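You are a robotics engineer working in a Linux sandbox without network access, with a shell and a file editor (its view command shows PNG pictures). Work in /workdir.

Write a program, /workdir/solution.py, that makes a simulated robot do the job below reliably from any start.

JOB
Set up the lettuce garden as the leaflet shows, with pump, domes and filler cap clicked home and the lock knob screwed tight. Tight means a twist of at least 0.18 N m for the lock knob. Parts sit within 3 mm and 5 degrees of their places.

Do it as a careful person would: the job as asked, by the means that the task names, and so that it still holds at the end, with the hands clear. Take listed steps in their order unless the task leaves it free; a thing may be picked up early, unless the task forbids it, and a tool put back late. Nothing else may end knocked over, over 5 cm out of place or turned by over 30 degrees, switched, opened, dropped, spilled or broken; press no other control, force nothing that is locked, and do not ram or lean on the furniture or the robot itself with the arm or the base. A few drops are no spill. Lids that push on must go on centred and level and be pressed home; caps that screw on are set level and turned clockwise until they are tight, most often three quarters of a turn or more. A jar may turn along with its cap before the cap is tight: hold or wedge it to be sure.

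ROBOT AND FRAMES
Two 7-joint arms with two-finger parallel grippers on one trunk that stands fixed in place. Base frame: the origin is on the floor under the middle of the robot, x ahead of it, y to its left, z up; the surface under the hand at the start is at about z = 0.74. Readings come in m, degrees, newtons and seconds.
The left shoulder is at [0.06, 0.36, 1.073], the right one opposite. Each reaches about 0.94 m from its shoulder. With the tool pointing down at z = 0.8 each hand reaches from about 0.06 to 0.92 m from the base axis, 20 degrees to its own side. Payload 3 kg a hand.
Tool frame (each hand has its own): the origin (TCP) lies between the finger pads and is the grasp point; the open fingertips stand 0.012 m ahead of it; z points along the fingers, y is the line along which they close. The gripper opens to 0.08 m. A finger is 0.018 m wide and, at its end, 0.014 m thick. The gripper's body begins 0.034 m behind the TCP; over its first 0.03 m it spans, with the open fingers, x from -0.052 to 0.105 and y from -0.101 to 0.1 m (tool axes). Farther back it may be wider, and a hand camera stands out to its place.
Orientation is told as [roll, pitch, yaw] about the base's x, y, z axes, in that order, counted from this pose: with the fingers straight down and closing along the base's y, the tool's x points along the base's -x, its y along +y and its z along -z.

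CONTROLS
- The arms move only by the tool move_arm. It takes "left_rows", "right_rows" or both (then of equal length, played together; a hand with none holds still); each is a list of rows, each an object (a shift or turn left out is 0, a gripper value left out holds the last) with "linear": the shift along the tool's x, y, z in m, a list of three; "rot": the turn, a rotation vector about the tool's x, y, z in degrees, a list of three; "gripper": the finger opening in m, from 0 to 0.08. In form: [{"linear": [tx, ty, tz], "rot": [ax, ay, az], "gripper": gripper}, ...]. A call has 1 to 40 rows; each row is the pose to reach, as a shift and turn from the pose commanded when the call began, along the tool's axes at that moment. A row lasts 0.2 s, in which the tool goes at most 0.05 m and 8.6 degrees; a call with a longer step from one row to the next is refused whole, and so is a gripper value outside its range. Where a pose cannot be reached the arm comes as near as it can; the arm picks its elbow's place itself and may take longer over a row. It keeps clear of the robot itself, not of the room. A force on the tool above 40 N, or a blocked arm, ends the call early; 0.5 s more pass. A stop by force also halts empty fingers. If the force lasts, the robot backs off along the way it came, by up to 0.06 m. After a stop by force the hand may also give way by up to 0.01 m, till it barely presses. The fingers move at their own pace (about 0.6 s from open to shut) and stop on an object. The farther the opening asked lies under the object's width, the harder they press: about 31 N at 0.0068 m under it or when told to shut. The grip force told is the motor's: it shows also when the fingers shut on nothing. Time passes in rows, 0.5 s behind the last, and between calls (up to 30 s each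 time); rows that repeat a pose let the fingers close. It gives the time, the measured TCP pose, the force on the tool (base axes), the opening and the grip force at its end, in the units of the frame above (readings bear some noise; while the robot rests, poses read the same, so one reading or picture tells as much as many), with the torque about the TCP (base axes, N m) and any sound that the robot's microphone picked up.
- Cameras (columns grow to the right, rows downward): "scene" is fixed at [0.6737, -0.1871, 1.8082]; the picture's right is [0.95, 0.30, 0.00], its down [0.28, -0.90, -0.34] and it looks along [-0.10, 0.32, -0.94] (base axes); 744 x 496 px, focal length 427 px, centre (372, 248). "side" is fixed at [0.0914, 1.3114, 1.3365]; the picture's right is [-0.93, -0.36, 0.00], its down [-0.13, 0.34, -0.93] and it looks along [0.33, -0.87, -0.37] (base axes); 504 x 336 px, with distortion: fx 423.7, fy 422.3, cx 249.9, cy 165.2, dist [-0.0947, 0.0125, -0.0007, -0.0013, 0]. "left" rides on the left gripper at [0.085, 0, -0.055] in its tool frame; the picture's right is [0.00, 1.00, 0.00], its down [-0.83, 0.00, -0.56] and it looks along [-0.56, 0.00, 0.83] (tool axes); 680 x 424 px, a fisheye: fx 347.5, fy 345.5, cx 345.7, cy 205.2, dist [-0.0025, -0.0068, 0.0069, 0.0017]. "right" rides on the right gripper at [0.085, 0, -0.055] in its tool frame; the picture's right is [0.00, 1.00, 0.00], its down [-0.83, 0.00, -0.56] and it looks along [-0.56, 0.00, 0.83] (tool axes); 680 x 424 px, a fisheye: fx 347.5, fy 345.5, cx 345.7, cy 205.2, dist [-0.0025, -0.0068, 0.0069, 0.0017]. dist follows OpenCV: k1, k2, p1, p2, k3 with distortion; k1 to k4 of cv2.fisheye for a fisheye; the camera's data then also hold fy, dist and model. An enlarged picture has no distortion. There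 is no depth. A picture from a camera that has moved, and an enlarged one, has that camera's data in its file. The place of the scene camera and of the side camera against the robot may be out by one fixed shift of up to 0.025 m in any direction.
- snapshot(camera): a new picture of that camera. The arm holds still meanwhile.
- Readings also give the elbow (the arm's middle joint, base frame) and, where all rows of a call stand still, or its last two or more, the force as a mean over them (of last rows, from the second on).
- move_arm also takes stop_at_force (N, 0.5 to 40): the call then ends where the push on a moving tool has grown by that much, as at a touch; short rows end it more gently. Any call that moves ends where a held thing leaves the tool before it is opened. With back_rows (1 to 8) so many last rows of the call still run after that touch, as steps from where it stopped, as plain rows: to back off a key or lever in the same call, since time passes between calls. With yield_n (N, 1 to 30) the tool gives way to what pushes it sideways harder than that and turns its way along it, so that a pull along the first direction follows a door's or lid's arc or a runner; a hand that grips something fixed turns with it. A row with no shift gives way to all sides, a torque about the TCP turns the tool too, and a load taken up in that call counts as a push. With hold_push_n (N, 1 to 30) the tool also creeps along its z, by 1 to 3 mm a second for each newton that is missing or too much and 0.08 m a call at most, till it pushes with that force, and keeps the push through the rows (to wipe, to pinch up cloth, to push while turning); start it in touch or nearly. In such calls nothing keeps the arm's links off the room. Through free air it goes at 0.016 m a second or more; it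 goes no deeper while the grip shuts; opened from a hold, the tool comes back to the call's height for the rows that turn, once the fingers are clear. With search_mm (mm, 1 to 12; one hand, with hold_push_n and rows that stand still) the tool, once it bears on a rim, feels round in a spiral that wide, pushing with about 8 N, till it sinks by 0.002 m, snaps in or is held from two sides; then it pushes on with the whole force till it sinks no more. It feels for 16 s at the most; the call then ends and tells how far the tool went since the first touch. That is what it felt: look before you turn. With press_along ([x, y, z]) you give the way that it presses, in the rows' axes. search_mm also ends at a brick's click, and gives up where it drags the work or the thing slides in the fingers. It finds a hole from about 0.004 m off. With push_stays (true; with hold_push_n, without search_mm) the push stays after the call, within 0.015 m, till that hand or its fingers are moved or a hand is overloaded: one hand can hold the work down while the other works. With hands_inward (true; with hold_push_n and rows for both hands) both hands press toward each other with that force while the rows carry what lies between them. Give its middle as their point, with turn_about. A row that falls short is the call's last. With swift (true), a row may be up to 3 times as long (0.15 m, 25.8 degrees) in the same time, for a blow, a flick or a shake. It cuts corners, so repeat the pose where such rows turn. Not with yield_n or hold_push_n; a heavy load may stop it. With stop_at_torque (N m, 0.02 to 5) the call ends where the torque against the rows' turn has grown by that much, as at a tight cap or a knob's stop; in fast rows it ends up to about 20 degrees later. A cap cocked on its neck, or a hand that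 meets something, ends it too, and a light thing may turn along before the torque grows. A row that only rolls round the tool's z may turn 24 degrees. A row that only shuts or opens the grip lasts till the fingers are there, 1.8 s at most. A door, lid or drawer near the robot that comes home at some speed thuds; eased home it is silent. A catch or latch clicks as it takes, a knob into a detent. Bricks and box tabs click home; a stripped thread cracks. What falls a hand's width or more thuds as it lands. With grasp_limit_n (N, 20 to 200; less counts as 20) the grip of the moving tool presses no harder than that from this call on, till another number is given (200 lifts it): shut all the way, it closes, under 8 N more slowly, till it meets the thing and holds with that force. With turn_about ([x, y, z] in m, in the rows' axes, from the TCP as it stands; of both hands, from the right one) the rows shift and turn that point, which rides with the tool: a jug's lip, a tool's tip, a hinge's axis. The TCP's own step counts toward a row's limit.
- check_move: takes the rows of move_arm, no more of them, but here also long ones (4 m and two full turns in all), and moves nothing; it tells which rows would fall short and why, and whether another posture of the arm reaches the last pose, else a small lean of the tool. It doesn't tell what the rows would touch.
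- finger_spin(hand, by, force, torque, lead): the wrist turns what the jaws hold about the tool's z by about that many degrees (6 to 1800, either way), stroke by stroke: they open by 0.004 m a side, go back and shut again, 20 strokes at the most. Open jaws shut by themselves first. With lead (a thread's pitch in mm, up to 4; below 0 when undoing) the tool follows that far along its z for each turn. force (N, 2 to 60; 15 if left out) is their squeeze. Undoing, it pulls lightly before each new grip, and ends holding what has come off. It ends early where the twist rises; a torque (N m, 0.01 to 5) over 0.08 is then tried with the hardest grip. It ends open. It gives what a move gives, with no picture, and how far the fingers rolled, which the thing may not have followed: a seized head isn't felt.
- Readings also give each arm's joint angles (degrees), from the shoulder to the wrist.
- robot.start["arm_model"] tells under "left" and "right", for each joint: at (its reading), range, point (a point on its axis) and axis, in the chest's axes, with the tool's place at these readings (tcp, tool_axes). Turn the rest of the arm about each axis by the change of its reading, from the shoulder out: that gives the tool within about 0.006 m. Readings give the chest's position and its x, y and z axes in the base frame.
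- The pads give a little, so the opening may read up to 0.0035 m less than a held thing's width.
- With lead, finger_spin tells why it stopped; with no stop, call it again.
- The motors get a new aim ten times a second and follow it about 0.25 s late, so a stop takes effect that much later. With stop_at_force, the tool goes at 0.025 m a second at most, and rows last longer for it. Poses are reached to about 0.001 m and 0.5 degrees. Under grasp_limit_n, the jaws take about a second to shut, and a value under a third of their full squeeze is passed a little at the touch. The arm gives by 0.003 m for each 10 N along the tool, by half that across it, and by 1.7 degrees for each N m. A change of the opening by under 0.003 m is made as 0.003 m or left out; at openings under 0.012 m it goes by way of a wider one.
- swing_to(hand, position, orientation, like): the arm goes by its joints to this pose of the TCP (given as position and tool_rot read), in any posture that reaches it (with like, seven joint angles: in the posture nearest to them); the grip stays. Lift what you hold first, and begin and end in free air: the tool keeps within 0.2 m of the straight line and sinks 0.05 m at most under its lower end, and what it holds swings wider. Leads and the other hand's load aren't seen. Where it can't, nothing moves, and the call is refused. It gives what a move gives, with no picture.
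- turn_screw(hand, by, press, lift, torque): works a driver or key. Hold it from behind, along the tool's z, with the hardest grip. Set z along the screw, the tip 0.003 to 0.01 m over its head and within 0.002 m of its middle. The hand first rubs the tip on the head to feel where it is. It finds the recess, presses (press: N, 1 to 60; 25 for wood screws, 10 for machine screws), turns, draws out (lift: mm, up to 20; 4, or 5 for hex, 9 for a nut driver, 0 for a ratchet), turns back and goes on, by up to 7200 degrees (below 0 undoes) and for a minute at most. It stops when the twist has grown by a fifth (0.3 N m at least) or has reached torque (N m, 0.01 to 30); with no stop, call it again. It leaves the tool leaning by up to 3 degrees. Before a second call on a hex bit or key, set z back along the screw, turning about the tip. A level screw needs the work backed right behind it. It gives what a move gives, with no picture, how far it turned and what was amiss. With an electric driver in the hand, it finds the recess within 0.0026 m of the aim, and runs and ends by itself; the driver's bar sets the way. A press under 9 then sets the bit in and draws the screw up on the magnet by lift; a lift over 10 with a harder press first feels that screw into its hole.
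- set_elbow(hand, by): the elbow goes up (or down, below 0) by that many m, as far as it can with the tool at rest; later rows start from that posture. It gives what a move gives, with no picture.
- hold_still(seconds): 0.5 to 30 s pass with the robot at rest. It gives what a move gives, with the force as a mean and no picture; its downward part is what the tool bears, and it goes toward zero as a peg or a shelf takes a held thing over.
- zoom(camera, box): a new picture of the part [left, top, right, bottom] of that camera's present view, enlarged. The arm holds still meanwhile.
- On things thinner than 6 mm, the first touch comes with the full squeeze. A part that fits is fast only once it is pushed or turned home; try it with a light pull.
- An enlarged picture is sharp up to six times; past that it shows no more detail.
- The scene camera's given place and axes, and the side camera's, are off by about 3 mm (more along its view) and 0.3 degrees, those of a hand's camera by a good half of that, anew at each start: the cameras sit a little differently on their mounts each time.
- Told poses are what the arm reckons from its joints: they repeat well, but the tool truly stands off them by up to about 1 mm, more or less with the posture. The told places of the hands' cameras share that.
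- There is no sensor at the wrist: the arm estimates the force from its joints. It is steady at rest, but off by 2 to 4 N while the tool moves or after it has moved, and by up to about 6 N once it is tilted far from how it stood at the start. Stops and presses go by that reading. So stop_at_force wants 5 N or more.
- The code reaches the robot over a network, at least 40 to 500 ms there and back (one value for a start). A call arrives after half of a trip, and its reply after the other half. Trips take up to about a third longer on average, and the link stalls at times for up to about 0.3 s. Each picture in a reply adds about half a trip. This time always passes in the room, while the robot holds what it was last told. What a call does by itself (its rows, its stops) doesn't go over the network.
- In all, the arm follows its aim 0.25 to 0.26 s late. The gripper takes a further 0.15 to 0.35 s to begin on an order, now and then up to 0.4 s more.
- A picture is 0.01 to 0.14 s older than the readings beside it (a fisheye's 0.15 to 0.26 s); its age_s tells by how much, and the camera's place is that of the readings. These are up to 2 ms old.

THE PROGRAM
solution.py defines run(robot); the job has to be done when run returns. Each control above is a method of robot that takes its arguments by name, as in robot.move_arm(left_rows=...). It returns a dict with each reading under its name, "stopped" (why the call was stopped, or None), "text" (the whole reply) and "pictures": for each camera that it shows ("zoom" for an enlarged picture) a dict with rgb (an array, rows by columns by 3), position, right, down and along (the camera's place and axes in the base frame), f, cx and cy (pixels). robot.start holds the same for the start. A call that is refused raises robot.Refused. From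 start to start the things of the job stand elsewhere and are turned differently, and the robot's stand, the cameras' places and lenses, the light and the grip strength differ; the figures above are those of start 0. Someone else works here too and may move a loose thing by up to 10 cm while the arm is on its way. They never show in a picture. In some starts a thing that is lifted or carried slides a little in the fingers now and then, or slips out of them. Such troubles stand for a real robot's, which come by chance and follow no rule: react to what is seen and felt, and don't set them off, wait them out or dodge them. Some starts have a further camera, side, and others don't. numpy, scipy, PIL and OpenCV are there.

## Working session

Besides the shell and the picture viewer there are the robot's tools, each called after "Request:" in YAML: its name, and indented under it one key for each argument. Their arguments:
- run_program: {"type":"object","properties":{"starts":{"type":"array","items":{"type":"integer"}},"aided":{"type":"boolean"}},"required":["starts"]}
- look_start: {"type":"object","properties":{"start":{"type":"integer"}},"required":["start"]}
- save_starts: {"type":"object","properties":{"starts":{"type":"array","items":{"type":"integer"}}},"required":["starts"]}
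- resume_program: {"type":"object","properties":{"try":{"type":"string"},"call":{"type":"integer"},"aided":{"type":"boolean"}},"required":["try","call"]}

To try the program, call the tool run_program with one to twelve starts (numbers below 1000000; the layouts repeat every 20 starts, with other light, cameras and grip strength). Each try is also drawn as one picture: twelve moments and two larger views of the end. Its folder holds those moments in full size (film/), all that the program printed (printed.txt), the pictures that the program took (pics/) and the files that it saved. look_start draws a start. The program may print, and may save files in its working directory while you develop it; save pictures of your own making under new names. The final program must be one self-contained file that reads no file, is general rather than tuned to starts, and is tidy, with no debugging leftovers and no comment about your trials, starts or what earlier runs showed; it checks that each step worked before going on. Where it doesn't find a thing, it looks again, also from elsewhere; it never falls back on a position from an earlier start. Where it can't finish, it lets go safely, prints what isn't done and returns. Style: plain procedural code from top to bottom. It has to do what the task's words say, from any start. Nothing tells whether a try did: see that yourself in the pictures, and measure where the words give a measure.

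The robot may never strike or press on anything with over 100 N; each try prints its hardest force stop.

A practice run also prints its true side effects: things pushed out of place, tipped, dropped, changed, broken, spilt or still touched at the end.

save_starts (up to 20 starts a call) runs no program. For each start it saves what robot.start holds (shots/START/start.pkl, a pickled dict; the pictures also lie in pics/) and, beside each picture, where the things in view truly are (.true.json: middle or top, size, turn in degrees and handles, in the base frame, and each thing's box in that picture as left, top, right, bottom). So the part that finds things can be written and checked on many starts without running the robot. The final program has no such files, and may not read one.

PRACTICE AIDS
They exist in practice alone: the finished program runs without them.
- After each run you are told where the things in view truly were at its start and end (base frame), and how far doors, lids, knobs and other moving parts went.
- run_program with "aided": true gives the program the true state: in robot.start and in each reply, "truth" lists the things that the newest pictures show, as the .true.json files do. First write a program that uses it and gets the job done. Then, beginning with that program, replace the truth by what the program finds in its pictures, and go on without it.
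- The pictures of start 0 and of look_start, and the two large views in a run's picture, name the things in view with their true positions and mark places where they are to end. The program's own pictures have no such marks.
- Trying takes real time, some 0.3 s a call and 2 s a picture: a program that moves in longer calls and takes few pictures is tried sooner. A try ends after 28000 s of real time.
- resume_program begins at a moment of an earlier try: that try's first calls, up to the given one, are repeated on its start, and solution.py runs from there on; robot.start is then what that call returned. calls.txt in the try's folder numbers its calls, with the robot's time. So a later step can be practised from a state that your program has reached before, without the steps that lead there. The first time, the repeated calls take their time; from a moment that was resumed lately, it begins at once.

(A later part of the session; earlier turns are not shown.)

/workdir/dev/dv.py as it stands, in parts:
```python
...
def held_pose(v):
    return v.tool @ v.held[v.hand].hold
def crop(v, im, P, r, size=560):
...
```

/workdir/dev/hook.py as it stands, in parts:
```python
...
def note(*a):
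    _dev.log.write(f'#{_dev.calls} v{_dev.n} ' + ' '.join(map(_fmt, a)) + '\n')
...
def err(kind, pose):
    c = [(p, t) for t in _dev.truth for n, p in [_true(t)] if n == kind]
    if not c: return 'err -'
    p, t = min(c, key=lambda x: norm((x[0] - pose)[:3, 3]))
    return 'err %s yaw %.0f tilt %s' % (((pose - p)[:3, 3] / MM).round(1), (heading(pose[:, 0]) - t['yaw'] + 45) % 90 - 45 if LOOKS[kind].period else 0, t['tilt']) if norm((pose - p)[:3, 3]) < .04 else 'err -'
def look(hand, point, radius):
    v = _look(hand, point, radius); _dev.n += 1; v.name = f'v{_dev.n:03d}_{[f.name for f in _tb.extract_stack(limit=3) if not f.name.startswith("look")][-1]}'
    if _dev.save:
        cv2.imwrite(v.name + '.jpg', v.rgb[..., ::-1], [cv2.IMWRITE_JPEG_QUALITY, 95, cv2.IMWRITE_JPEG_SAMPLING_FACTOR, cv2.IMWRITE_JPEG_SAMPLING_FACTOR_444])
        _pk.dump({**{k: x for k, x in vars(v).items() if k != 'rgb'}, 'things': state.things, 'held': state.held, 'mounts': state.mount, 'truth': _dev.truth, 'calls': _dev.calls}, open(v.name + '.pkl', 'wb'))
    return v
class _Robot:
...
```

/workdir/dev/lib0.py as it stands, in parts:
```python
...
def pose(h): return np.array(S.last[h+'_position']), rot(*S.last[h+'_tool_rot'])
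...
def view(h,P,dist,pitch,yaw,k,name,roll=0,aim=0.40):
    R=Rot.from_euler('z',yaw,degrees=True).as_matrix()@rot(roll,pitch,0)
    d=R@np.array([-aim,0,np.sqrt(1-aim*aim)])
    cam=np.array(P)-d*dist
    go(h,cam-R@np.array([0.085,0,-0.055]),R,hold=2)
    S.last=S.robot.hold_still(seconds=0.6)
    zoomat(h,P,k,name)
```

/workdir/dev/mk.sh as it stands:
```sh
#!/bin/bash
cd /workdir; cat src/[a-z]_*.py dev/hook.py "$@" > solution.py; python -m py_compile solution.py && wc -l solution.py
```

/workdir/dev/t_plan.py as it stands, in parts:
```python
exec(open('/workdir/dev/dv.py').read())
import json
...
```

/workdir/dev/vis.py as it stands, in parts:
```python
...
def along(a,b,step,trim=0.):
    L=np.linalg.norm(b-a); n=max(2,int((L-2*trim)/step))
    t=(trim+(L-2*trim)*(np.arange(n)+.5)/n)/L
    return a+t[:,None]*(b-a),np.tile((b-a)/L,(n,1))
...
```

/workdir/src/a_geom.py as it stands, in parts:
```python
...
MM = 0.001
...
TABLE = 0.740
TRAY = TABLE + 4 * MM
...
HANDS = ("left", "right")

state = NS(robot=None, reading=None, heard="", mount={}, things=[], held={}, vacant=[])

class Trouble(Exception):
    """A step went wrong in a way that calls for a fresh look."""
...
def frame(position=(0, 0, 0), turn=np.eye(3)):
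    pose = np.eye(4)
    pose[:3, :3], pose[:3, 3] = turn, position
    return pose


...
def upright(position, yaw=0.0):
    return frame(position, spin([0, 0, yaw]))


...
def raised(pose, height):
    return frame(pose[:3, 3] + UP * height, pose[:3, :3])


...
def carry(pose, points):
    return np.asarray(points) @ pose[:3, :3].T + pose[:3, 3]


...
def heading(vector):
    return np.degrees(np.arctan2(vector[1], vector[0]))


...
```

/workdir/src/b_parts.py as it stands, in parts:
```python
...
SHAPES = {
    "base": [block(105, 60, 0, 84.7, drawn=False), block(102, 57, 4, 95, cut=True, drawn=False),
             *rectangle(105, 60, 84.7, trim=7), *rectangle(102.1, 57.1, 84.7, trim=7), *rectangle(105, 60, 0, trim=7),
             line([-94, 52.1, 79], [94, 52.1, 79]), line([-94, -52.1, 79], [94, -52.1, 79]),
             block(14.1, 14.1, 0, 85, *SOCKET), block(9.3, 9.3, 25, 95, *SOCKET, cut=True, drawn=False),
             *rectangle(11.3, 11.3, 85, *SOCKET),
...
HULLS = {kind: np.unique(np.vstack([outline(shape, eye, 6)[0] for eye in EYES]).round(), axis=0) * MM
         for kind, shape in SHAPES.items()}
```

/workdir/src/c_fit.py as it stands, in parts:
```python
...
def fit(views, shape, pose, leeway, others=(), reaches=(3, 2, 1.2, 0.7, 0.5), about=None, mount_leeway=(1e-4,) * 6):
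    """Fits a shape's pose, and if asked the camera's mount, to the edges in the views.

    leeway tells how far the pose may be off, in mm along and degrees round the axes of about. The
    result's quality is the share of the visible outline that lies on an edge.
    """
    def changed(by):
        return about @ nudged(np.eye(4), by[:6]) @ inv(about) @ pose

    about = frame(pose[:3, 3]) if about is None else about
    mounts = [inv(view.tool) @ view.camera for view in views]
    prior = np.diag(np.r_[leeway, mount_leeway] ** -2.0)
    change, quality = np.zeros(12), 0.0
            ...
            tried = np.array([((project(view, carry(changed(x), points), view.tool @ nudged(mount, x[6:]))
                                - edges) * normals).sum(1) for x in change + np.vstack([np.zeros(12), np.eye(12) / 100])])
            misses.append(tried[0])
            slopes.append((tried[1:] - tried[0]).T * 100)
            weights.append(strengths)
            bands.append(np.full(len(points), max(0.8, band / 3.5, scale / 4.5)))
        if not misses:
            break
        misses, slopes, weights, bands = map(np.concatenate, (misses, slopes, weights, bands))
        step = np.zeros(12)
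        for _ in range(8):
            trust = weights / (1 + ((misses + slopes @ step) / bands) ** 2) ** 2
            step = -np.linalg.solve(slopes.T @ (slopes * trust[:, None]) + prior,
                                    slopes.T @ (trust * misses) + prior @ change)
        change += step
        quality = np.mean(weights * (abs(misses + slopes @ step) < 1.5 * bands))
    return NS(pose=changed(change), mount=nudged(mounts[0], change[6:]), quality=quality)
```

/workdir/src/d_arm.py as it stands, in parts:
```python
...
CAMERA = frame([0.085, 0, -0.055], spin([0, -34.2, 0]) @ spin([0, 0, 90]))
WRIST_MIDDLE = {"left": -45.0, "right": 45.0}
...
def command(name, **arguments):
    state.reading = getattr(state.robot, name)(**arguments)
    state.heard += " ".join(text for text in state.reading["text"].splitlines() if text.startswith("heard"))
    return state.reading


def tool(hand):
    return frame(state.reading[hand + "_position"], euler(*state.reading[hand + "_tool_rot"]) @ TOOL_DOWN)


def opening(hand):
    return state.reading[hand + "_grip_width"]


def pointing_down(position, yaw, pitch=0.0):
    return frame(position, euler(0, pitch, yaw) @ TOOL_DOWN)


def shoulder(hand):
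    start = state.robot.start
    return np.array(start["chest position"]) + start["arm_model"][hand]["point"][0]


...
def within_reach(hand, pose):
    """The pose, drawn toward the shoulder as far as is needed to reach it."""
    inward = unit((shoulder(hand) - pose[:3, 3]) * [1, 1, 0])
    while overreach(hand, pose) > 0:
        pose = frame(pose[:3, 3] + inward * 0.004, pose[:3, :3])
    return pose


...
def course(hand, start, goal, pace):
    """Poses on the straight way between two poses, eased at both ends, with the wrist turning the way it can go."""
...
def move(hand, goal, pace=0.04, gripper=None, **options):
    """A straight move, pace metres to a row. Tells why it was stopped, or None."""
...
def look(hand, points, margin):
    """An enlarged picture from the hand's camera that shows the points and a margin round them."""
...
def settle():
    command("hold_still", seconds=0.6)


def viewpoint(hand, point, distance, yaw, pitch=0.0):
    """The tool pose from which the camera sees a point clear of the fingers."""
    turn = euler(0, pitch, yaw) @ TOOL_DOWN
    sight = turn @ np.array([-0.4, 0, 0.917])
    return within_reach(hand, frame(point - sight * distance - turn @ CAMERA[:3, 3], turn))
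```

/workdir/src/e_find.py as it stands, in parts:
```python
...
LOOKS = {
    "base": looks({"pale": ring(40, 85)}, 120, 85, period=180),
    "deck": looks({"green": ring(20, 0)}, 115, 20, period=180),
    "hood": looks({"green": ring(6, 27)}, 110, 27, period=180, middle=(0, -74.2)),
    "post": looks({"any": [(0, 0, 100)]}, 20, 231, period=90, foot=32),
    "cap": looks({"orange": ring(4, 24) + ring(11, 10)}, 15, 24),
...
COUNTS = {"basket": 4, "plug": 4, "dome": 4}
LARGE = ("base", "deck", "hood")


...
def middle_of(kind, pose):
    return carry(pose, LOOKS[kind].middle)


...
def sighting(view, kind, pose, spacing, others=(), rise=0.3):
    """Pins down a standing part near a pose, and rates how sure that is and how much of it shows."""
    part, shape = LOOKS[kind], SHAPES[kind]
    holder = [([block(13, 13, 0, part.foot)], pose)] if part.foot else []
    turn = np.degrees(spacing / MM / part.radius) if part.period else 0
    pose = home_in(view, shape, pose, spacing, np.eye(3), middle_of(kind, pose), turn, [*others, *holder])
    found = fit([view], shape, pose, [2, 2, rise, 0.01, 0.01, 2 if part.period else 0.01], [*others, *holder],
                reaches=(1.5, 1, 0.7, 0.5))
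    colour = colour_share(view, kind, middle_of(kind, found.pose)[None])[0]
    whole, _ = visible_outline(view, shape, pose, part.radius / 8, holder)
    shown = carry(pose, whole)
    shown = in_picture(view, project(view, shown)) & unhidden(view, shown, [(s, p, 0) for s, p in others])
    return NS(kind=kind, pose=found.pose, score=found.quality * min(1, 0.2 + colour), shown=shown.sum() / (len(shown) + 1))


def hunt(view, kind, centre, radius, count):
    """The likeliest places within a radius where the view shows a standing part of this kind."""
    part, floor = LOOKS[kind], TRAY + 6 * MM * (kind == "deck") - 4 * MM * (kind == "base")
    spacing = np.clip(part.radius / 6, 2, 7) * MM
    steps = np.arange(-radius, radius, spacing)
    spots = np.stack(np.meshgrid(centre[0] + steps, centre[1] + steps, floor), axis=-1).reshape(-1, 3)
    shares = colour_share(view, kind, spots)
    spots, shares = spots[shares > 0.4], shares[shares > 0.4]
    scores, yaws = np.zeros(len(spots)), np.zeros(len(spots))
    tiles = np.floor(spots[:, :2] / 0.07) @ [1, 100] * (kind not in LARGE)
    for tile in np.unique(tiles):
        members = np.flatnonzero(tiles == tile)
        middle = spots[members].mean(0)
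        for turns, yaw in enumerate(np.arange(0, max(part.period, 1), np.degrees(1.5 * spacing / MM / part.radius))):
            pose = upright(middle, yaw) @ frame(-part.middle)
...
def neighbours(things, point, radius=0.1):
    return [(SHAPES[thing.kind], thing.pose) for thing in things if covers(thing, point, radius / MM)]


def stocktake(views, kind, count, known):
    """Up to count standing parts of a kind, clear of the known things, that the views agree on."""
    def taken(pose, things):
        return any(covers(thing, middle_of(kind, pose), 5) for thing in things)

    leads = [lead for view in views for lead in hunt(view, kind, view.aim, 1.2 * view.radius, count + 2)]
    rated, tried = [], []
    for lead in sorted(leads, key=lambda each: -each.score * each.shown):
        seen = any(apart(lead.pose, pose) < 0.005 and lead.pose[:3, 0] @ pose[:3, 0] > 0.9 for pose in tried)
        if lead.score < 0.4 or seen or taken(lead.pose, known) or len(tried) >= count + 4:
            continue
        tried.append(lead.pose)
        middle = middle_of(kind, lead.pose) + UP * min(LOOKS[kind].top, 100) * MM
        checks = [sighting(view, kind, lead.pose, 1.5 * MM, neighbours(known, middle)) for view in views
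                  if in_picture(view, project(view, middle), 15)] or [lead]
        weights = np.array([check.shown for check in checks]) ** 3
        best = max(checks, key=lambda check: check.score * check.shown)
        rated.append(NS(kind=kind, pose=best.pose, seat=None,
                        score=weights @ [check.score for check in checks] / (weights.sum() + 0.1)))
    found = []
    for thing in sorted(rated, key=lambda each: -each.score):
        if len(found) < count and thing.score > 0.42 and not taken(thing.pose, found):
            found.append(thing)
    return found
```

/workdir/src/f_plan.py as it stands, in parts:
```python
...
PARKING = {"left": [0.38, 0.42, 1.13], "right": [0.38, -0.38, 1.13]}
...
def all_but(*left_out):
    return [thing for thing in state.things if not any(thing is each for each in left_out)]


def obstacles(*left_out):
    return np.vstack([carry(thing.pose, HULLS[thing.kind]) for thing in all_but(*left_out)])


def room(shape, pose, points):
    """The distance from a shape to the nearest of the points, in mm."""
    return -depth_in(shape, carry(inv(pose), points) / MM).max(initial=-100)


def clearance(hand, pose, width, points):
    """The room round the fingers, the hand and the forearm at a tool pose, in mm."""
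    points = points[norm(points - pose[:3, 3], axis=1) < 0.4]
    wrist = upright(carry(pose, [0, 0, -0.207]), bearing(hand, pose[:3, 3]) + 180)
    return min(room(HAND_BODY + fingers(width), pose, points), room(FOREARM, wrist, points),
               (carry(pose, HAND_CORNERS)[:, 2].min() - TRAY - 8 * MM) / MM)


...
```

```bash
cd /workdir; cp -r src /workdir/dev/src_013; python - <<'E'
import re
def sub(f, a, b, n=1):
    s=open(f).read(); assert s.count(a)>=1, (f,a); s=s.replace(a,b) if n==0 else s.replace(a,b,n); open(f,'w').write(s)
sub('src/a_geom.py','things=[], held={}, vacant=[])','things=[], load=None, vacant=[])')
sub('src/c_fit.py','''    result's quality is the share of the visible outline that lies on an edge.''','''    result's quality is the share of the visible outline that lies on an edge, in the view where that is least.''')
sub('src/c_fit.py','''        misses, slopes, weights, bands = map(np.concatenate, (misses, slopes, weights, bands))
''','''        ends = np.cumsum([len(each) for each in misses])[:-1]
        misses, slopes, weights, bands = map(np.concatenate, (misses, slopes, weights, bands))
''')
sub('src/c_fit.py','''        quality = np.mean(weights * (abs(misses + slopes @ step) < 1.5 * bands))''','''        quality = min(map(np.mean, np.split(weights * (abs(misses + slopes @ step) < 1.5 * bands), ends)))''')
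sub('src/d_arm.py','''    state.reading = getattr(state.robot, name)(**arguments)
''','''    try:
        state.reading = getattr(state.robot, name)(**arguments)
    except state.robot.Refused as refusal:
        raise Trouble(f"the robot refused a call: {refusal}") from None
''')
sub('src/e_find.py','''    return NS(kind=kind, pose=found.pose, score=found.quality * min(1, 0.2 + colour), shown=shown.sum() / (len(shown) + 1))''',
'''    return NS(pose=found.pose, quality=found.quality, score=found.quality * min(1, 0.2 + colour),
              shown=shown.sum() / (len(shown) + 1))''')
sub('src/e_find.py','''def hunt(view, kind, centre, radius, count):
    """The likeliest places within a radius where the view shows a standing part of this kind."""
    part, floor = LOOKS[kind], TRAY + 6 * MM * (kind == "deck") - 4 * MM * (kind == "base")
    spacing = np.clip(part.radius / 6, 2, 7) * MM
    steps = np.arange(-radius, radius, spacing)
    spots = np.stack(np.meshgrid(centre[0] + steps, centre[1] + steps, floor), axis=-1).reshape(-1, 3)
''','''def hunt(view, kind, floor, count):
    """The likeliest places where the view shows a part of this kind standing at a height."""
    part = LOOKS[kind]
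    spacing = np.clip(part.radius / 6, 2, 7) * MM
    steps = np.arange(-1.2 * view.radius, 1.2 * view.radius, spacing)
    spots = np.stack(np.meshgrid(view.aim[0] + steps, view.aim[1] + steps, floor), axis=-1).reshape(-1, 3)
''')
sub('src/e_find.py','def stocktake(views, kind, count, known):','def stocktake(views, kind, floor, count, known):')
sub('src/e_find.py','hunt(view, kind, view.aim, 1.2 * view.radius, count + 2)','hunt(view, kind, floor, count + 2)')
sub('src/e_find.py','NS(kind=kind, pose=best.pose, seat=None,','NS(kind=kind, pose=best.pose, host=None, seat=None, sure=True,')
sub('src/e_find.py','''LARGE = ("base", "deck", "hood")
''','''FLOORS = {"base": TABLE, "deck": TRAY + 6 * MM}
LARGE = ("base", "deck", "hood")
''')
sub('src/f_plan.py','''    return np.vstack([carry(thing.pose, HULLS[thing.kind]) for thing in all_but(*left_out)])''','''    return np.vstack([np.empty((0, 3)), *[carry(thing.pose, HULLS[thing.kind]) for thing in all_but(*left_out)]])''')
sub('dev/hook.py',"'held': state.held,","'load': state.load,")
sub('dev/dv.py',"v.held[v.hand].hold","(v.load or v.held[v.hand]).hold if hasattr(v,'load') else v.tool @ v.held[v.hand].hold")
E
cat > src/g_look.py <<'E'


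# ---------------------------------------------------------------- getting about and looking round

SURVEY_LANES = {"left": (0.44, 0.17), "right": (-0.33, -0.08)}
SURVEY_ROUNDS = [NS(ahead=(0.50, 0.71), inward=0, pitch=14, radius=0.22),
                 NS(ahead=(0.68,), inward=0, pitch=-10, radius=0.34),
                 NS(ahead=(0.73, 0.48), inward=30, pitch=0, radius=0.26)]
CALIBRATION_VIEWS = [(0.24, 0, 0), (0.30, 0, 25), (0.36, 40, 0), (0.24, 90, 0), (0.24, 150, 0)]


def the(kind):
    return next(thing for thing in state.things if thing.kind == kind)


def in_garden(thing):
    return thing.kind == "base" or thing.host is not None


def hiding(thing, *left_out):
    return neighbours(all_but(thing, *left_out), middle_of(thing.kind, thing.pose))


def landmark():
    """The part by which the garden is best found."""
    return next(the(kind) for kind in ("hood", "deck", "base") if in_garden(the(kind)))


def relocate(thing, pose):
    """Notes a thing's new pose; a part of the garden takes the whole garden along."""
    if in_garden(thing):
        turn = heading((pose @ inv(thing.pose))[:, 0])
        change = upright(pose[:3, 3] * [1, 1, 0], turn) @ frame(thing.pose[:3, 3] * [-1, -1, 0])
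        for part in filter(in_garden, all_but(thing)):
            part.pose = change @ part.pose
    thing.pose, thing.sure = pose, True


def missing(thing):
    (landmark() if in_garden(thing) else thing).sure = False
    return Trouble(f"the {thing.kind} is not where it was")


def go(hand, goal, **options):
    stopped = move(hand, goal, **options)
    if stopped:
        raise Trouble(f"the {hand} arm was stopped: {stopped}")


def travel(hand, goal, gripper=None):
    """Goes up, across at the lowest height that has room for the hand and its load, and down."""
    start, load = tool(hand), state.load if state.load and state.load.hand == hand else None
    points = obstacles(state.load and state.load.thing)

    def roomy(pose):
        return (clearance(hand, pose, opening(hand), points) > 18
                and (not load or room(SHAPES[load.thing.kind], pose @ load.hold, points) > 18))

    for height in max(start[2, 3], goal[2, 3]) + np.arange(0, 0.32, 0.02):
        first, last = (within_reach(hand, raised(pose, height - pose[2, 3])) for pose in (start, goal))
        if all(roomy(pose) for pose in [first, *course(hand, first, last, 0.03)]):
            break
    if height > start[2, 3] + 0.002:
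        go(hand, first)
    go(hand, last, gripper=None if load else gripper)
    if height > goal[2, 3] + 0.002:
        go(hand, goal)
    settle()


def park(hand):
    if norm(tool(hand)[:3, 3] - PARKING[hand]) > 0.02:
        travel(hand, pointing_down(PARKING[hand], 0))


def glance(hand, point, radius, distance, inward, pitch):
    """A picture of what lies round a point, with the hand turned inward and pitched by so many degrees."""
    park(HANDS[hand == "left"])
    travel(hand, viewpoint(hand, point, distance, inward * np.sign(WRIST_MIDDLE[hand]), pitch), 0.08)
    return look(hand, point, radius)


def lacking():
    counts = {kind: COUNTS.get(kind, 1) - sum(thing.kind == kind for thing in state.things) for kind in LOOKS}
    return {kind: count for kind, count in counts.items() if count}


def survey():
    """Looks over the whole table, from new sides each round, until every part is found."""
    views = []
    for each in SURVEY_ROUNDS:
        for hand, (outer, inner) in SURVEY_LANES.items():
            spots = [(x, outer, TABLE) for x in each.ahead] + [(x, inner, TABLE) for x in each.ahead[::-1]]
            views += [glance(hand, np.array(spot), each.radius, 0.52, each.inward, each.pitch) for spot in spots]
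        for kind, count in lacking().items():
            state.things += stocktake(views, kind, FLOORS.get(kind, TRAY), count, state.things)
        note("survey", lacking(), " ".join(f"{t.kind}:{t.score:.2f}" for t in state.things))
        if not lacking():
            return
    raise Trouble("not found: " + ", ".join(lacking()))


def seek(thing):
    """Looks for a thing round its last known place; a loose one that is not there is left to a new survey."""
    kind, middle, views = thing.kind, middle_of(thing.kind, thing.pose), []
    idle = [hand for hand in HANDS if not (state.load and state.load.hand == hand)]
    hand = min(idle, key=lambda each: norm(shoulder(each) - middle))
    floor = thing.pose[2, 3] if in_garden(thing) else FLOORS.get(kind, TRAY)
    known = [other for other in all_but(thing, state.load and state.load.thing) if not (in_garden(thing) and in_garden(other))]
    for inward, pitch in ((0, 14), (40, 0), (-30, -5)):
        size = LOOKS[kind].radius * MM + LOOKS[kind].top * MM / 2
        views.append(glance(hand, np.array([*middle[:2], floor]), 0.11 + size, 0.3 + size, inward, pitch))
        for found in stocktake(views, kind, floor, 1, known):
            note("seek", kind, len(views), found.score, (found.pose - thing.pose)[:3, 3] / MM, err(kind, found.pose))
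            if len(views) > 1 or found.score > 0.6:
                return relocate(thing, found.pose)
    if in_garden(thing):
        raise Trouble("the garden was not found")
    state.things = list(filter(in_garden, state.things))


def calibrate(hand):
    """Finds how a hand's camera truly sits, from pictures of the deck taken from several sides."""
    deck = the("deck")
    views = [glance(hand, deck.pose[:3, 3], 0.12, *each) for each in CALIBRATION_VIEWS]
    start = sighting(views[0], "deck", deck.pose, 3 * MM, hiding(deck)).pose
    found = fit(views, SHAPES["deck"], start, [4, 4, 1, 0.3, 0.3, 2], hiding(deck),
                reaches=(6, 4, 3, 2, 1.2, 0.7, 0.5), mount_leeway=[2, 2, 2, 0.2, 0.2, 0.2])
    note("calibrated", hand, found.quality, (found.mount - CAMERA)[:3, 3] / MM, err("deck", found.pose))
    if found.quality < 0.5:
        raise missing(deck)
    state.mount[hand] = found.mount
    relocate(deck, found.pose)
E
git -C /workdir status >/dev/null 2>&1; mv src/g_work.py dev/g_work_old.py
cat > dev/m_survey.py <<'E'

def run(robot):
    state.robot, state.reading = _Robot(robot), robot.start
    _pk.dump(robot.start.get('truth'), open('truth.pkl', 'wb'))
    for h in HANDS: move(h, raised(tool(h), 1.13 - tool(h)[2, 3]))
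    for each in SURVEY_ROUNDS:
        for hand, (outer, inner) in SURVEY_LANES.items():
            spots = [(x, outer, TABLE) for x in each.ahead] + [(x, inner, TABLE) for x in each.ahead[::-1]]
            for spot in spots: glance(hand, np.array(spot), each.radius, 0.52, each.inward, each.pitch)
E
dev/mk.sh dev/m_survey.py
```

```text
962 solution.py
```

Request:
run_program:
  starts: [40,42,43,47,52,54,56,57,58,59]
  aided: true

```text
start 40: the program ran to its end; ended at 144 s after 85 calls; force stops 0; side effects: none; picture: runs/015_start40/film.png
truly, at the start (base frame, m): garden base middle [0.588, 0.155, 0.782], turned -84.0 degrees; grow deck middle [0.612, 0.465, 0.757], turned -90.0 degrees; water gauge middle [0.575, 0.325, 0.785], turned -90.0 degrees; grow basket middle [0.512, 0.537, 0.771], turned -90.0 degrees; seed plug middle [0.453, 0.537, 0.774], turned -90.0 degrees; grow basket middle [0.512, 0.469, 0.771], turned -90.0 degrees; seed plug middle [0.453, 0.469, 0.774], turned -90.0 degrees; grow basket middle [0.512, 0.401, 0.771], turned -90.0 degrees; seed plug middle [0.453, 0.401, 0.774], turned -90.0 degrees; grow basket middle [0.512, 0.333, 0.771], turned -90.0 degrees; seed plug middle [0.453, 0.333, 0.774], turned -90.0 degrees; lamp post middle [0.656, -0.269, 0.859], turned -91.0 degrees; lamp hood middle [0.611, -0.126, 0.757], turned -91.0 degrees; water pump middle [0.64, 0.325, 0.768], turned -90.0 degrees; grow dome middle [0.457, 0.064, 0.758], turned -30.0 degrees; grow dome middle [0.475, -0.112, 0.762], turned -91.0 degrees
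truly, at the end (base frame, m): garden base middle [0.588, 0.155, 0.782], turned -84.0 degrees; grow deck middle [0.612, 0.465, 0.757], turned -90.0 degrees; water gauge middle [0.575, 0.325, 0.785], turned -90.0 degrees; grow basket middle [0.512, 0.537, 0.771], turned -90.0 degrees; seed plug middle [0.453, 0.537, 0.774], turned -90.0 degrees; grow basket middle [0.512, 0.469, 0.771], turned -90.0 degrees; seed plug middle [0.453, 0.469, 0.774], turned -90.0 degrees; grow basket middle [0.512, 0.401, 0.771], turned -90.0 degrees; seed plug middle [0.453, 0.401, 0.774], turned -90.0 degrees; grow basket middle [0.512, 0.333, 0.771], turned -90.0 degrees; seed plug middle [0.453, 0.333, 0.774], turned -90.0 degrees; lamp post middle [0.656, -0.269, 0.859], turned -91.0 degrees; lamp hood middle [0.611, -0.126, 0.757], turned -91.0 degrees; water pump middle [0.64, 0.325, 0.768], turned -90.0 degrees; grow dome middle [0.457, 0.064, 0.758], turned -30.0 degrees; grow dome middle [0.475, -0.112, 0.762], turned -91.0 degrees

start 42: the program ran to its end; ended at 124 s after 85 calls; force stops 0; side effects: none; picture: runs/015_start42/film.png
truly, at the start (base frame, m): garden base middle [0.48, -0.009, 0.782], turned -3.0 degrees; grow deck middle [0.612, 0.265, 0.757], turned -90.0 degrees; water gauge middle [0.575, 0.125, 0.785], turned -90.0 degrees; grow basket middle [0.512, 0.337, 0.771], turned -90.0 degrees; seed plug middle [0.453, 0.337, 0.774], turned -90.0 degrees; grow basket middle [0.512, 0.269, 0.771], turned -90.0 degrees; seed plug middle [0.453, 0.269, 0.774], turned -90.0 degrees; grow basket middle [0.512, 0.201, 0.771], turned -90.0 degrees; seed plug middle [0.453, 0.201, 0.774], turned -90.0 degrees; grow basket middle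 [0.512, 0.133, 0.771], turned -90.0 degrees; seed plug middle [0.453, 0.133, 0.774], turned -90.0 degrees; lamp post middle [0.653, -0.432, 0.859], turned -81.0 degrees; lamp hood middle [0.585, -0.299, 0.757], turned -81.0 degrees; water pump middle [0.64, 0.125, 0.768], turned -90.0 degrees; grow dome middle [0.411, -0.133, 0.758], turned 44.0 degrees; grow dome middle [0.449, -0.308, 0.762], turned -81.0 degrees
truly, at the end (base frame, m): garden base middle [0.48, -0.009, 0.782], turned -3.0 degrees; grow deck middle [0.612, 0.265, 0.757], turned -90.0 degrees; water gauge middle [0.575, 0.125, 0.785], turned -90.0 degrees; grow basket middle [0.512, 0.337, 0.771], turned -90.0 degrees; seed plug middle [0.453, 0.337, 0.774], turned -90.0 degrees; grow basket middle [0.512, 0.269, 0.771], turned -90.0 degrees; seed plug middle [0.453, 0.269, 0.774], turned -90.0 degrees; grow basket middle [0.512, 0.201, 0.771], turned -90.0 degrees; seed plug middle [0.453, 0.201, 0.774], turned -90.0 degrees; grow basket middle [0.512, 0.133, 0.771], turned -90.0 degrees; seed plug middle [0.453, 0.133, 0.774], turned -90.0 degrees; lamp post middle [0.653, -0.432, 0.859], turned -81.0 degrees; lamp hood middle [0.585, -0.299, 0.757], turned -81.0 degrees; water pump middle [0.64, 0.125, 0.768], turned -90.0 degrees; grow dome middle [0.411, -0.133, 0.758], turned 44.0 degrees; grow dome middle [0.449, -0.308, 0.762], turned -81.0 degrees

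start 43: the program ran to its end; ended at 117 s after 85 calls; force stops 0; side effects: none; picture: runs/015_start43/film.png
truly, at the start (base frame, m): garden base middle [0.634, 0.02, 0.782], turned 169.0 degrees; grow deck middle [0.712, 0.315, 0.757], turned -90.0 degrees; water gauge middle [0.675, 0.175, 0.785], turned -90.0 degrees; grow basket middle [0.612, 0.387, 0.771], turned -90.0 degrees; seed plug middle [0.553, 0.387, 0.774], turned -90.0 degrees; grow basket middle [0.612, 0.319, 0.771], turned -90.0 degrees; seed plug middle [0.553, 0.319, 0.774], turned -90.0 degrees; grow basket middle [0.612, 0.251, 0.771], turned -90.0 degrees; seed plug middle [0.553, 0.251, 0.774], turned -90.0 degrees; grow basket middle [0.612, 0.183, 0.771], turned -90.0 degrees; seed plug middle [0.553, 0.183, 0.774], turned -90.0 degrees; lamp post middle [0.73, -0.448, 0.859], turned -95.0 degrees; lamp hood middle [0.697, -0.302, 0.757], turned -95.0 degrees; water pump middle [0.74, 0.175, 0.768], turned -90.0 degrees; grow dome middle [0.535, -0.117, 0.758], turned -31.0 degrees; grow dome middle [0.563, -0.277, 0.762], turned -95.0 degrees
truly, at the end (base frame, m): garden base middle [0.634, 0.02, 0.782], turned 169.0 degrees; grow deck middle [0.712, 0.315, 0.757], turned -90.0 degrees; water gauge middle [0.675, 0.175, 0.785], turned -90.0 degrees; grow basket middle [0.612, 0.387, 0.771], turned -90.0 degrees; seed plug middle [0.553, 0.387, 0.774], turned -90.0 degrees; grow basket middle [0.612, 0.319, 0.771], turned -90.0 degrees; seed plug middle [0.553, 0.319, 0.774], turned -90.0 degrees; grow basket middle [0.612, 0.251, 0.771], turned -90.0 degrees; seed plug middle [0.553, 0.251, 0.774], turned -90.0 degrees; grow basket middle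 [0.612, 0.183, 0.771], turned -90.0 degrees; seed plug middle [0.553, 0.183, 0.774], turned -90.0 degrees; lamp post middle [0.73, -0.448, 0.859], turned -95.0 degrees; lamp hood middle [0.697, -0.302, 0.757], turned -95.0 degrees; water pump middle [0.74, 0.175, 0.768], turned -90.0 degrees; grow dome middle [0.535, -0.117, 0.758], turned -31.0 degrees; grow dome middle [0.563, -0.277, 0.762], turned -95.0 degrees

start 47: the program ran to its end; ended at 113 s after 85 calls; force stops 0; side effects: none; picture: runs/015_start47/film.png
truly, at the start (base frame, m): garden base middle [0.636, -0.069, 0.782], turned -86.0 degrees; grow deck middle [0.712, 0.254, 0.757], turned -92.0 degrees; water gauge middle [0.67, 0.115, 0.785], turned -92.0 degrees; grow basket middle [0.614, 0.329, 0.771], turned -92.0 degrees; seed plug middle [0.555, 0.331, 0.774], turned -92.0 degrees; grow basket middle [0.612, 0.261, 0.771], turned -92.0 degrees; seed plug middle [0.553, 0.263, 0.774], turned -92.0 degrees; grow basket middle [0.61, 0.193, 0.771], turned -92.0 degrees; seed plug middle [0.551, 0.195, 0.774], turned -92.0 degrees; grow basket middle [0.607, 0.125, 0.771], turned -92.0 degrees; seed plug middle [0.549, 0.127, 0.774], turned -92.0 degrees; lamp post middle [0.745, -0.455, 0.859], turned -90.0 degrees; lamp hood middle [0.699, -0.313, 0.757], turned -90.0 degrees; water pump middle [0.735, 0.113, 0.768], turned -92.0 degrees; grow dome middle [0.501, -0.27, 0.758], turned 105.0 degrees; grow dome middle [0.562, -0.301, 0.762], turned -90.0 degrees
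truly, at the end (base frame, m): garden base middle [0.636, -0.069, 0.782], turned -86.0 degrees; grow deck middle [0.712, 0.254, 0.757], turned -92.0 degrees; water gauge middle [0.67, 0.115, 0.785], turned -92.0 degrees; grow basket middle [0.614, 0.329, 0.771], turned -92.0 degrees; seed plug middle [0.555, 0.331, 0.774], turned -92.0 degrees; grow basket middle [0.612, 0.261, 0.771], turned -92.0 degrees; seed plug middle [0.553, 0.263, 0.774], turned -92.0 degrees; grow basket middle [0.61, 0.193, 0.771], turned -92.0 degrees; seed plug middle [0.551, 0.195, 0.774], turned -92.0 degrees; grow basket middle [0.607, 0.125, 0.771], turned -92.0 degrees; seed plug middle [0.549, 0.127, 0.774], turned -92.0 degrees; lamp post middle [0.745, -0.455, 0.859], turned -90.0 degrees; lamp hood middle [0.699, -0.313, 0.757], turned -90.0 degrees; water pump middle [0.735, 0.113, 0.768], turned -92.0 degrees; grow dome middle [0.501, -0.27, 0.758], turned 105.0 degrees; grow dome middle [0.562, -0.301, 0.762], turned -90.0 degrees

start 52: the program ran to its end; ended at 113 s after 85 calls; force stops 0; side effects: none; picture: runs/015_start52/film.png
truly, at the start (base frame, m): garden base middle [0.695, 0.098, 0.782], turned -80.0 degrees; grow deck middle [0.712, 0.415, 0.757], turned -90.0 degrees; water gauge middle [0.675, 0.275, 0.785], turned -90.0 degrees; grow basket middle [0.612, 0.487, 0.771], turned -90.0 degrees; seed plug middle [0.553, 0.487, 0.774], turned -90.0 degrees; grow basket middle [0.612, 0.419, 0.771], turned -90.0 degrees; seed plug middle [0.553, 0.419, 0.774], turned -90.0 degrees; grow basket middle [0.612, 0.351, 0.771], turned -90.0 degrees; seed plug middle [0.553, 0.351, 0.774], turned -90.0 degrees; grow basket middle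 [0.612, 0.283, 0.771], turned -90.0 degrees; seed plug middle [0.553, 0.283, 0.774], turned -90.0 degrees; lamp post middle [0.751, -0.29, 0.859], turned -88.0 degrees; lamp hood middle [0.699, -0.149, 0.757], turned -88.0 degrees; water pump middle [0.74, 0.275, 0.768], turned -90.0 degrees; grow dome middle [0.5, -0.075, 0.758], turned 160.0 degrees; grow dome middle [0.563, -0.142, 0.762], turned -88.0 degrees
truly, at the end (base frame, m): garden base middle [0.695, 0.098, 0.782], turned -80.0 degrees; grow deck middle [0.712, 0.415, 0.757], turned -90.0 degrees; water gauge middle [0.675, 0.275, 0.785], turned -90.0 degrees; grow basket middle [0.612, 0.487, 0.771], turned -90.0 degrees; seed plug middle [0.553, 0.487, 0.774], turned -90.0 degrees; grow basket middle [0.612, 0.419, 0.771], turned -90.0 degrees; seed plug middle [0.553, 0.419, 0.774], turned -90.0 degrees; grow basket middle [0.612, 0.351, 0.771], turned -90.0 degrees; seed plug middle [0.553, 0.351, 0.774], turned -90.0 degrees; grow basket middle [0.612, 0.283, 0.771], turned -90.0 degrees; seed plug middle [0.553, 0.283, 0.774], turned -90.0 degrees; lamp post middle [0.751, -0.29, 0.859], turned -88.0 degrees; lamp hood middle [0.699, -0.149, 0.757], turned -88.0 degrees; water pump middle [0.74, 0.275, 0.768], turned -90.0 degrees; grow dome middle [0.5, -0.075, 0.758], turned 160.0 degrees; grow dome middle [0.563, -0.142, 0.762], turned -88.0 degrees

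start 54: the program ran to its end; ended at 134 s after 85 calls; force stops 0; side effects: none; picture: runs/015_start54/film.png
truly, at the start (base frame, m): garden base middle [0.707, 0.101, 0.782], turned -99.0 degrees; grow deck middle [0.762, 0.415, 0.757], turned -90.0 degrees; water gauge middle [0.725, 0.275, 0.785], turned -90.0 degrees; grow basket middle [0.662, 0.487, 0.771], turned -90.0 degrees; seed plug middle [0.603, 0.487, 0.774], turned -90.0 degrees; grow basket middle [0.662, 0.419, 0.771], turned -90.0 degrees; seed plug middle [0.603, 0.419, 0.774], turned -90.0 degrees; grow basket middle [0.662, 0.351, 0.771], turned -90.0 degrees; seed plug middle [0.603, 0.351, 0.774], turned -90.0 degrees; grow basket middle [0.662, 0.283, 0.771], turned -90.0 degrees; seed plug middle [0.603, 0.283, 0.774], turned -90.0 degrees; lamp post middle [0.84, -0.329, 0.859], turned -80.0 degrees; lamp hood middle [0.769, -0.197, 0.757], turned -80.0 degrees; water pump middle [0.79, 0.275, 0.768], turned -90.0 degrees; grow dome middle [0.561, -0.025, 0.758], turned 46.0 degrees; grow dome middle [0.633, -0.209, 0.762], turned -80.0 degrees
truly, at the end (base frame, m): garden base middle [0.707, 0.101, 0.782], turned -99.0 degrees; grow deck middle [0.762, 0.415, 0.757], turned -90.0 degrees; water gauge middle [0.725, 0.275, 0.785], turned -90.0 degrees; grow basket middle [0.662, 0.487, 0.771], turned -90.0 degrees; seed plug middle [0.603, 0.487, 0.774], turned -90.0 degrees; grow basket middle [0.662, 0.419, 0.771], turned -90.0 degrees; seed plug middle [0.603, 0.419, 0.774], turned -90.0 degrees; grow basket middle [0.662, 0.351, 0.771], turned -90.0 degrees; seed plug middle [0.603, 0.351, 0.774], turned -90.0 degrees; grow basket middle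 [0.662, 0.283, 0.771], turned -90.0 degrees; seed plug middle [0.603, 0.283, 0.774], turned -90.0 degrees; lamp post middle [0.84, -0.329, 0.859], turned -80.0 degrees; lamp hood middle [0.769, -0.197, 0.757], turned -80.0 degrees; water pump middle [0.79, 0.275, 0.768], turned -90.0 degrees; grow dome middle [0.561, -0.025, 0.758], turned 46.0 degrees; grow dome middle [0.633, -0.209, 0.762], turned -80.0 degrees

start 56: the program ran to its end; ended at 109 s after 85 calls; force stops 0; side effects: none; picture: runs/015_start56/film.png
truly, at the start (base frame, m): garden base middle [0.621, -0.044, 0.782], turned -14.0 degrees; grow deck middle [0.667, 0.257, 0.757], turned -89.0 degrees; water gauge middle [0.633, 0.116, 0.785], turned -89.0 degrees; grow basket middle [0.565, 0.326, 0.771], turned -89.0 degrees; seed plug middle [0.506, 0.325, 0.774], turned -89.0 degrees; grow basket middle [0.567, 0.258, 0.771], turned -89.0 degrees; seed plug middle [0.508, 0.257, 0.774], turned -89.0 degrees; grow basket middle [0.568, 0.19, 0.771], turned -89.0 degrees; seed plug middle [0.509, 0.189, 0.774], turned -89.0 degrees; grow basket middle [0.57, 0.122, 0.771], turned -89.0 degrees; seed plug middle [0.511, 0.121, 0.774], turned -89.0 degrees; lamp post middle [0.695, -0.455, 0.859], turned -90.0 degrees; lamp hood middle [0.649, -0.313, 0.757], turned -90.0 degrees; water pump middle [0.698, 0.117, 0.768], turned -89.0 degrees; grow dome middle [0.453, -0.22, 0.758], turned 54.0 degrees; grow dome middle [0.512, -0.301, 0.762], turned -90.0 degrees
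truly, at the end (base frame, m): garden base middle [0.621, -0.044, 0.782], turned -14.0 degrees; grow deck middle [0.667, 0.257, 0.757], turned -89.0 degrees; water gauge middle [0.633, 0.116, 0.785], turned -89.0 degrees; grow basket middle [0.565, 0.326, 0.771], turned -89.0 degrees; seed plug middle [0.506, 0.325, 0.774], turned -89.0 degrees; grow basket middle [0.567, 0.258, 0.771], turned -89.0 degrees; seed plug middle [0.508, 0.257, 0.774], turned -89.0 degrees; grow basket middle [0.568, 0.19, 0.771], turned -89.0 degrees; seed plug middle [0.509, 0.189, 0.774], turned -89.0 degrees; grow basket middle [0.57, 0.122, 0.771], turned -89.0 degrees; seed plug middle [0.511, 0.121, 0.774], turned -89.0 degrees; lamp post middle [0.695, -0.455, 0.859], turned -90.0 degrees; lamp hood middle [0.649, -0.313, 0.757], turned -90.0 degrees; water pump middle [0.698, 0.117, 0.768], turned -89.0 degrees; grow dome middle [0.453, -0.22, 0.758], turned 54.0 degrees; grow dome middle [0.512, -0.301, 0.762], turned -90.0 degrees

start 57: the program ran to its end; ended at 112 s after 85 calls; force stops 0; side effects: none; picture: runs/015_start57/film.png
truly, at the start (base frame, m): garden base middle [0.484, 0.002, 0.782], turned -76.0 degrees; grow deck middle [0.612, 0.315, 0.757], turned -90.0 degrees; water gauge middle [0.575, 0.175, 0.785], turned -90.0 degrees; grow basket middle [0.512, 0.387, 0.771], turned -90.0 degrees; seed plug middle [0.453, 0.387, 0.774], turned -90.0 degrees; grow basket middle [0.512, 0.319, 0.771], turned -90.0 degrees; seed plug middle [0.453, 0.319, 0.774], turned -90.0 degrees; grow basket middle [0.512, 0.251, 0.771], turned -90.0 degrees; seed plug middle [0.453, 0.251, 0.774], turned -90.0 degrees; grow basket middle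 [0.512, 0.183, 0.771], turned -90.0 degrees; seed plug middle [0.453, 0.183, 0.774], turned -90.0 degrees; lamp post middle [0.658, -0.448, 0.859], turned -91.0 degrees; lamp hood middle [0.612, -0.306, 0.757], turned -91.0 degrees; water pump middle [0.64, 0.175, 0.768], turned -90.0 degrees; grow dome middle [0.646, -0.103, 0.758], turned -85.0 degrees; grow dome middle [0.476, -0.292, 0.762], turned -91.0 degrees
truly, at the end (base frame, m): garden base middle [0.484, 0.002, 0.782], turned -76.0 degrees; grow deck middle [0.612, 0.315, 0.757], turned -90.0 degrees; water gauge middle [0.575, 0.175, 0.785], turned -90.0 degrees; grow basket middle [0.512, 0.387, 0.771], turned -90.0 degrees; seed plug middle [0.453, 0.387, 0.774], turned -90.0 degrees; grow basket middle [0.512, 0.319, 0.771], turned -90.0 degrees; seed plug middle [0.453, 0.319, 0.774], turned -90.0 degrees; grow basket middle [0.512, 0.251, 0.771], turned -90.0 degrees; seed plug middle [0.453, 0.251, 0.774], turned -90.0 degrees; grow basket middle [0.512, 0.183, 0.771], turned -90.0 degrees; seed plug middle [0.453, 0.183, 0.774], turned -90.0 degrees; lamp post middle [0.658, -0.448, 0.859], turned -91.0 degrees; lamp hood middle [0.612, -0.306, 0.757], turned -91.0 degrees; water pump middle [0.64, 0.175, 0.768], turned -90.0 degrees; grow dome middle [0.646, -0.103, 0.758], turned -85.0 degrees; grow dome middle [0.476, -0.292, 0.762], turned -91.0 degrees

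start 58: the program crashed; ended at 102 s after 77 calls; force stops 0; side effects: none; picture: runs/015_start58/film.png
truly, at the start (base frame, m): garden base middle [0.566, 0.137, 0.782], turned 103.0 degrees; grow deck middle [0.602, 0.453, 0.757], turned -89.0 degrees; water gauge middle [0.566, 0.312, 0.785], turned -89.0 degrees; grow basket middle [0.501, 0.524, 0.771], turned -89.0 degrees; seed plug middle [0.442, 0.523, 0.774], turned -89.0 degrees; grow basket middle [0.502, 0.456, 0.771], turned -89.0 degrees; seed plug middle [0.443, 0.455, 0.774], turned -89.0 degrees; grow basket middle [0.502, 0.388, 0.771], turned -89.0 degrees; seed plug middle [0.443, 0.387, 0.774], turned -89.0 degrees; grow basket middle [0.503, 0.32, 0.771], turned -89.0 degrees; seed plug middle [0.444, 0.319, 0.774], turned -89.0 degrees; lamp post middle [0.65, -0.269, 0.859], turned -90.0 degrees; lamp hood middle [0.605, -0.126, 0.757], turned -90.0 degrees; water pump middle [0.631, 0.313, 0.768], turned -89.0 degrees; grow dome middle [0.422, 0.052, 0.758], turned -86.0 degrees; grow dome middle [0.469, -0.113, 0.762], turned -90.0 degrees
truly, at the end (base frame, m): garden base middle [0.566, 0.137, 0.782], turned 103.0 degrees; grow deck middle [0.602, 0.453, 0.757], turned -89.0 degrees; water gauge middle [0.566, 0.312, 0.785], turned -89.0 degrees; grow basket middle [0.501, 0.524, 0.771], turned -89.0 degrees; seed plug middle [0.442, 0.523, 0.774], turned -89.0 degrees; grow basket middle [0.502, 0.456, 0.771], turned -89.0 degrees; seed plug middle [0.443, 0.455, 0.774], turned -89.0 degrees; grow basket middle [0.502, 0.388, 0.771], turned -89.0 degrees; seed plug middle [0.443, 0.387, 0.774], turned -89.0 degrees; grow basket middle [0.503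, 0.32, 0.771], turned -89.0 degrees; seed plug middle [0.444, 0.319, 0.774], turned -89.0 degrees; lamp post middle [0.65, -0.269, 0.859], turned -90.0 degrees; lamp hood middle [0.605, -0.126, 0.757], turned -90.0 degrees; water pump middle [0.631, 0.313, 0.768], turned -89.0 degrees; grow dome middle [0.422, 0.052, 0.758], turned -86.0 degrees; grow dome middle [0.469, -0.113, 0.762], turned -90.0 degrees
Traceback (most recent call last):
  File "solution.py", line 962, in run
    for spot in spots: glance(hand, np.array(spot), each.radius, 0.52, each.inward, each.pitch)
                       ~~~~~~^^^^^^^^^^^^^^^^^^^^^^^^^^^^^^^^^^^^^^^^^^^^^^^^^^^^^^^^^^^^^^^^^^
  File "solution.py", line 859, in glance
    travel(hand, viewpoint(hand, point, distance, inward * np.sign(WRIST_MIDDLE[hand]), pitch), 0.08)
    ~~~~~~^^^^^^^^^^^^^^^^^^^^^^^^^^^^^^^^^^^^^^^^^^^^^^^^^^^^^^^^^^^^^^^^^^^^^^^^^^^^^^^^^^^^^^^^^^^
  File "solution.py", line 845, in travel
    go(hand, last, gripper=None if load else gripper)
    ~~^^^^^^^^^^^^^^^^^^^^^^^^^^^^^^^^^^^^^^^^^^^^^^^
  File "solution.py", line 827, in go
    raise Trouble(f"the {hand} arm was stopped: {stopped}")
<run_path>.Trouble: the right arm was stopped: stopped in row 8 (right hand): the arm was blocked; the commanded pose is now the measured one

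start 59: the program ran to its end; ended at 108 s after 85 calls; force stops 0; side effects: none; picture: runs/015_start59/film.png
truly, at the start (base frame, m): garden base middle [0.703, -0.005, 0.782], turned 27.0 degrees; grow deck middle [0.762, 0.315, 0.757], turned -90.0 degrees; water gauge middle [0.725, 0.175, 0.785], turned -90.0 degrees; grow basket middle [0.662, 0.387, 0.771], turned -90.0 degrees; seed plug middle [0.603, 0.387, 0.774], turned -90.0 degrees; grow basket middle [0.662, 0.319, 0.771], turned -90.0 degrees; seed plug middle [0.603, 0.319, 0.774], turned -90.0 degrees; grow basket middle [0.662, 0.251, 0.771], turned -90.0 degrees; seed plug middle [0.603, 0.251, 0.774], turned -90.0 degrees; grow basket middle [0.662, 0.183, 0.771], turned -90.0 degrees; seed plug middle [0.603, 0.183, 0.774], turned -90.0 degrees; lamp post middle [0.801, -0.421, 0.859], turned -86.0 degrees; lamp hood middle [0.744, -0.283, 0.757], turned -86.0 degrees; water pump middle [0.79, 0.175, 0.768], turned -90.0 degrees; grow dome middle [0.602, -0.216, 0.762], turned -86.0 degrees; grow dome middle [0.607, -0.281, 0.762], turned -86.0 degrees
truly, at the end (base frame, m): garden base middle [0.703, -0.005, 0.782], turned 27.0 degrees; grow deck middle [0.762, 0.315, 0.757], turned -90.0 degrees; water gauge middle [0.725, 0.175, 0.785], turned -90.0 degrees; grow basket middle [0.662, 0.387, 0.771], turned -90.0 degrees; seed plug middle [0.603, 0.387, 0.774], turned -90.0 degrees; grow basket middle [0.662, 0.319, 0.771], turned -90.0 degrees; seed plug middle [0.603, 0.319, 0.774], turned -90.0 degrees; grow basket middle [0.662, 0.251, 0.771], turned -90.0 degrees; seed plug middle [0.603, 0.251, 0.774], turned -90.0 degrees; grow basket middle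 [0.662, 0.183, 0.771], turned -90.0 degrees; seed plug middle [0.603, 0.183, 0.774], turned -90.0 degrees; lamp post middle [0.801, -0.421, 0.859], turned -86.0 degrees; lamp hood middle [0.744, -0.283, 0.757], turned -86.0 degrees; water pump middle [0.79, 0.175, 0.768], turned -90.0 degrees; grow dome middle [0.602, -0.216, 0.762], turned -86.0 degrees; grow dome middle [0.607, -0.281, 0.762], turned -86.0 degrees
```

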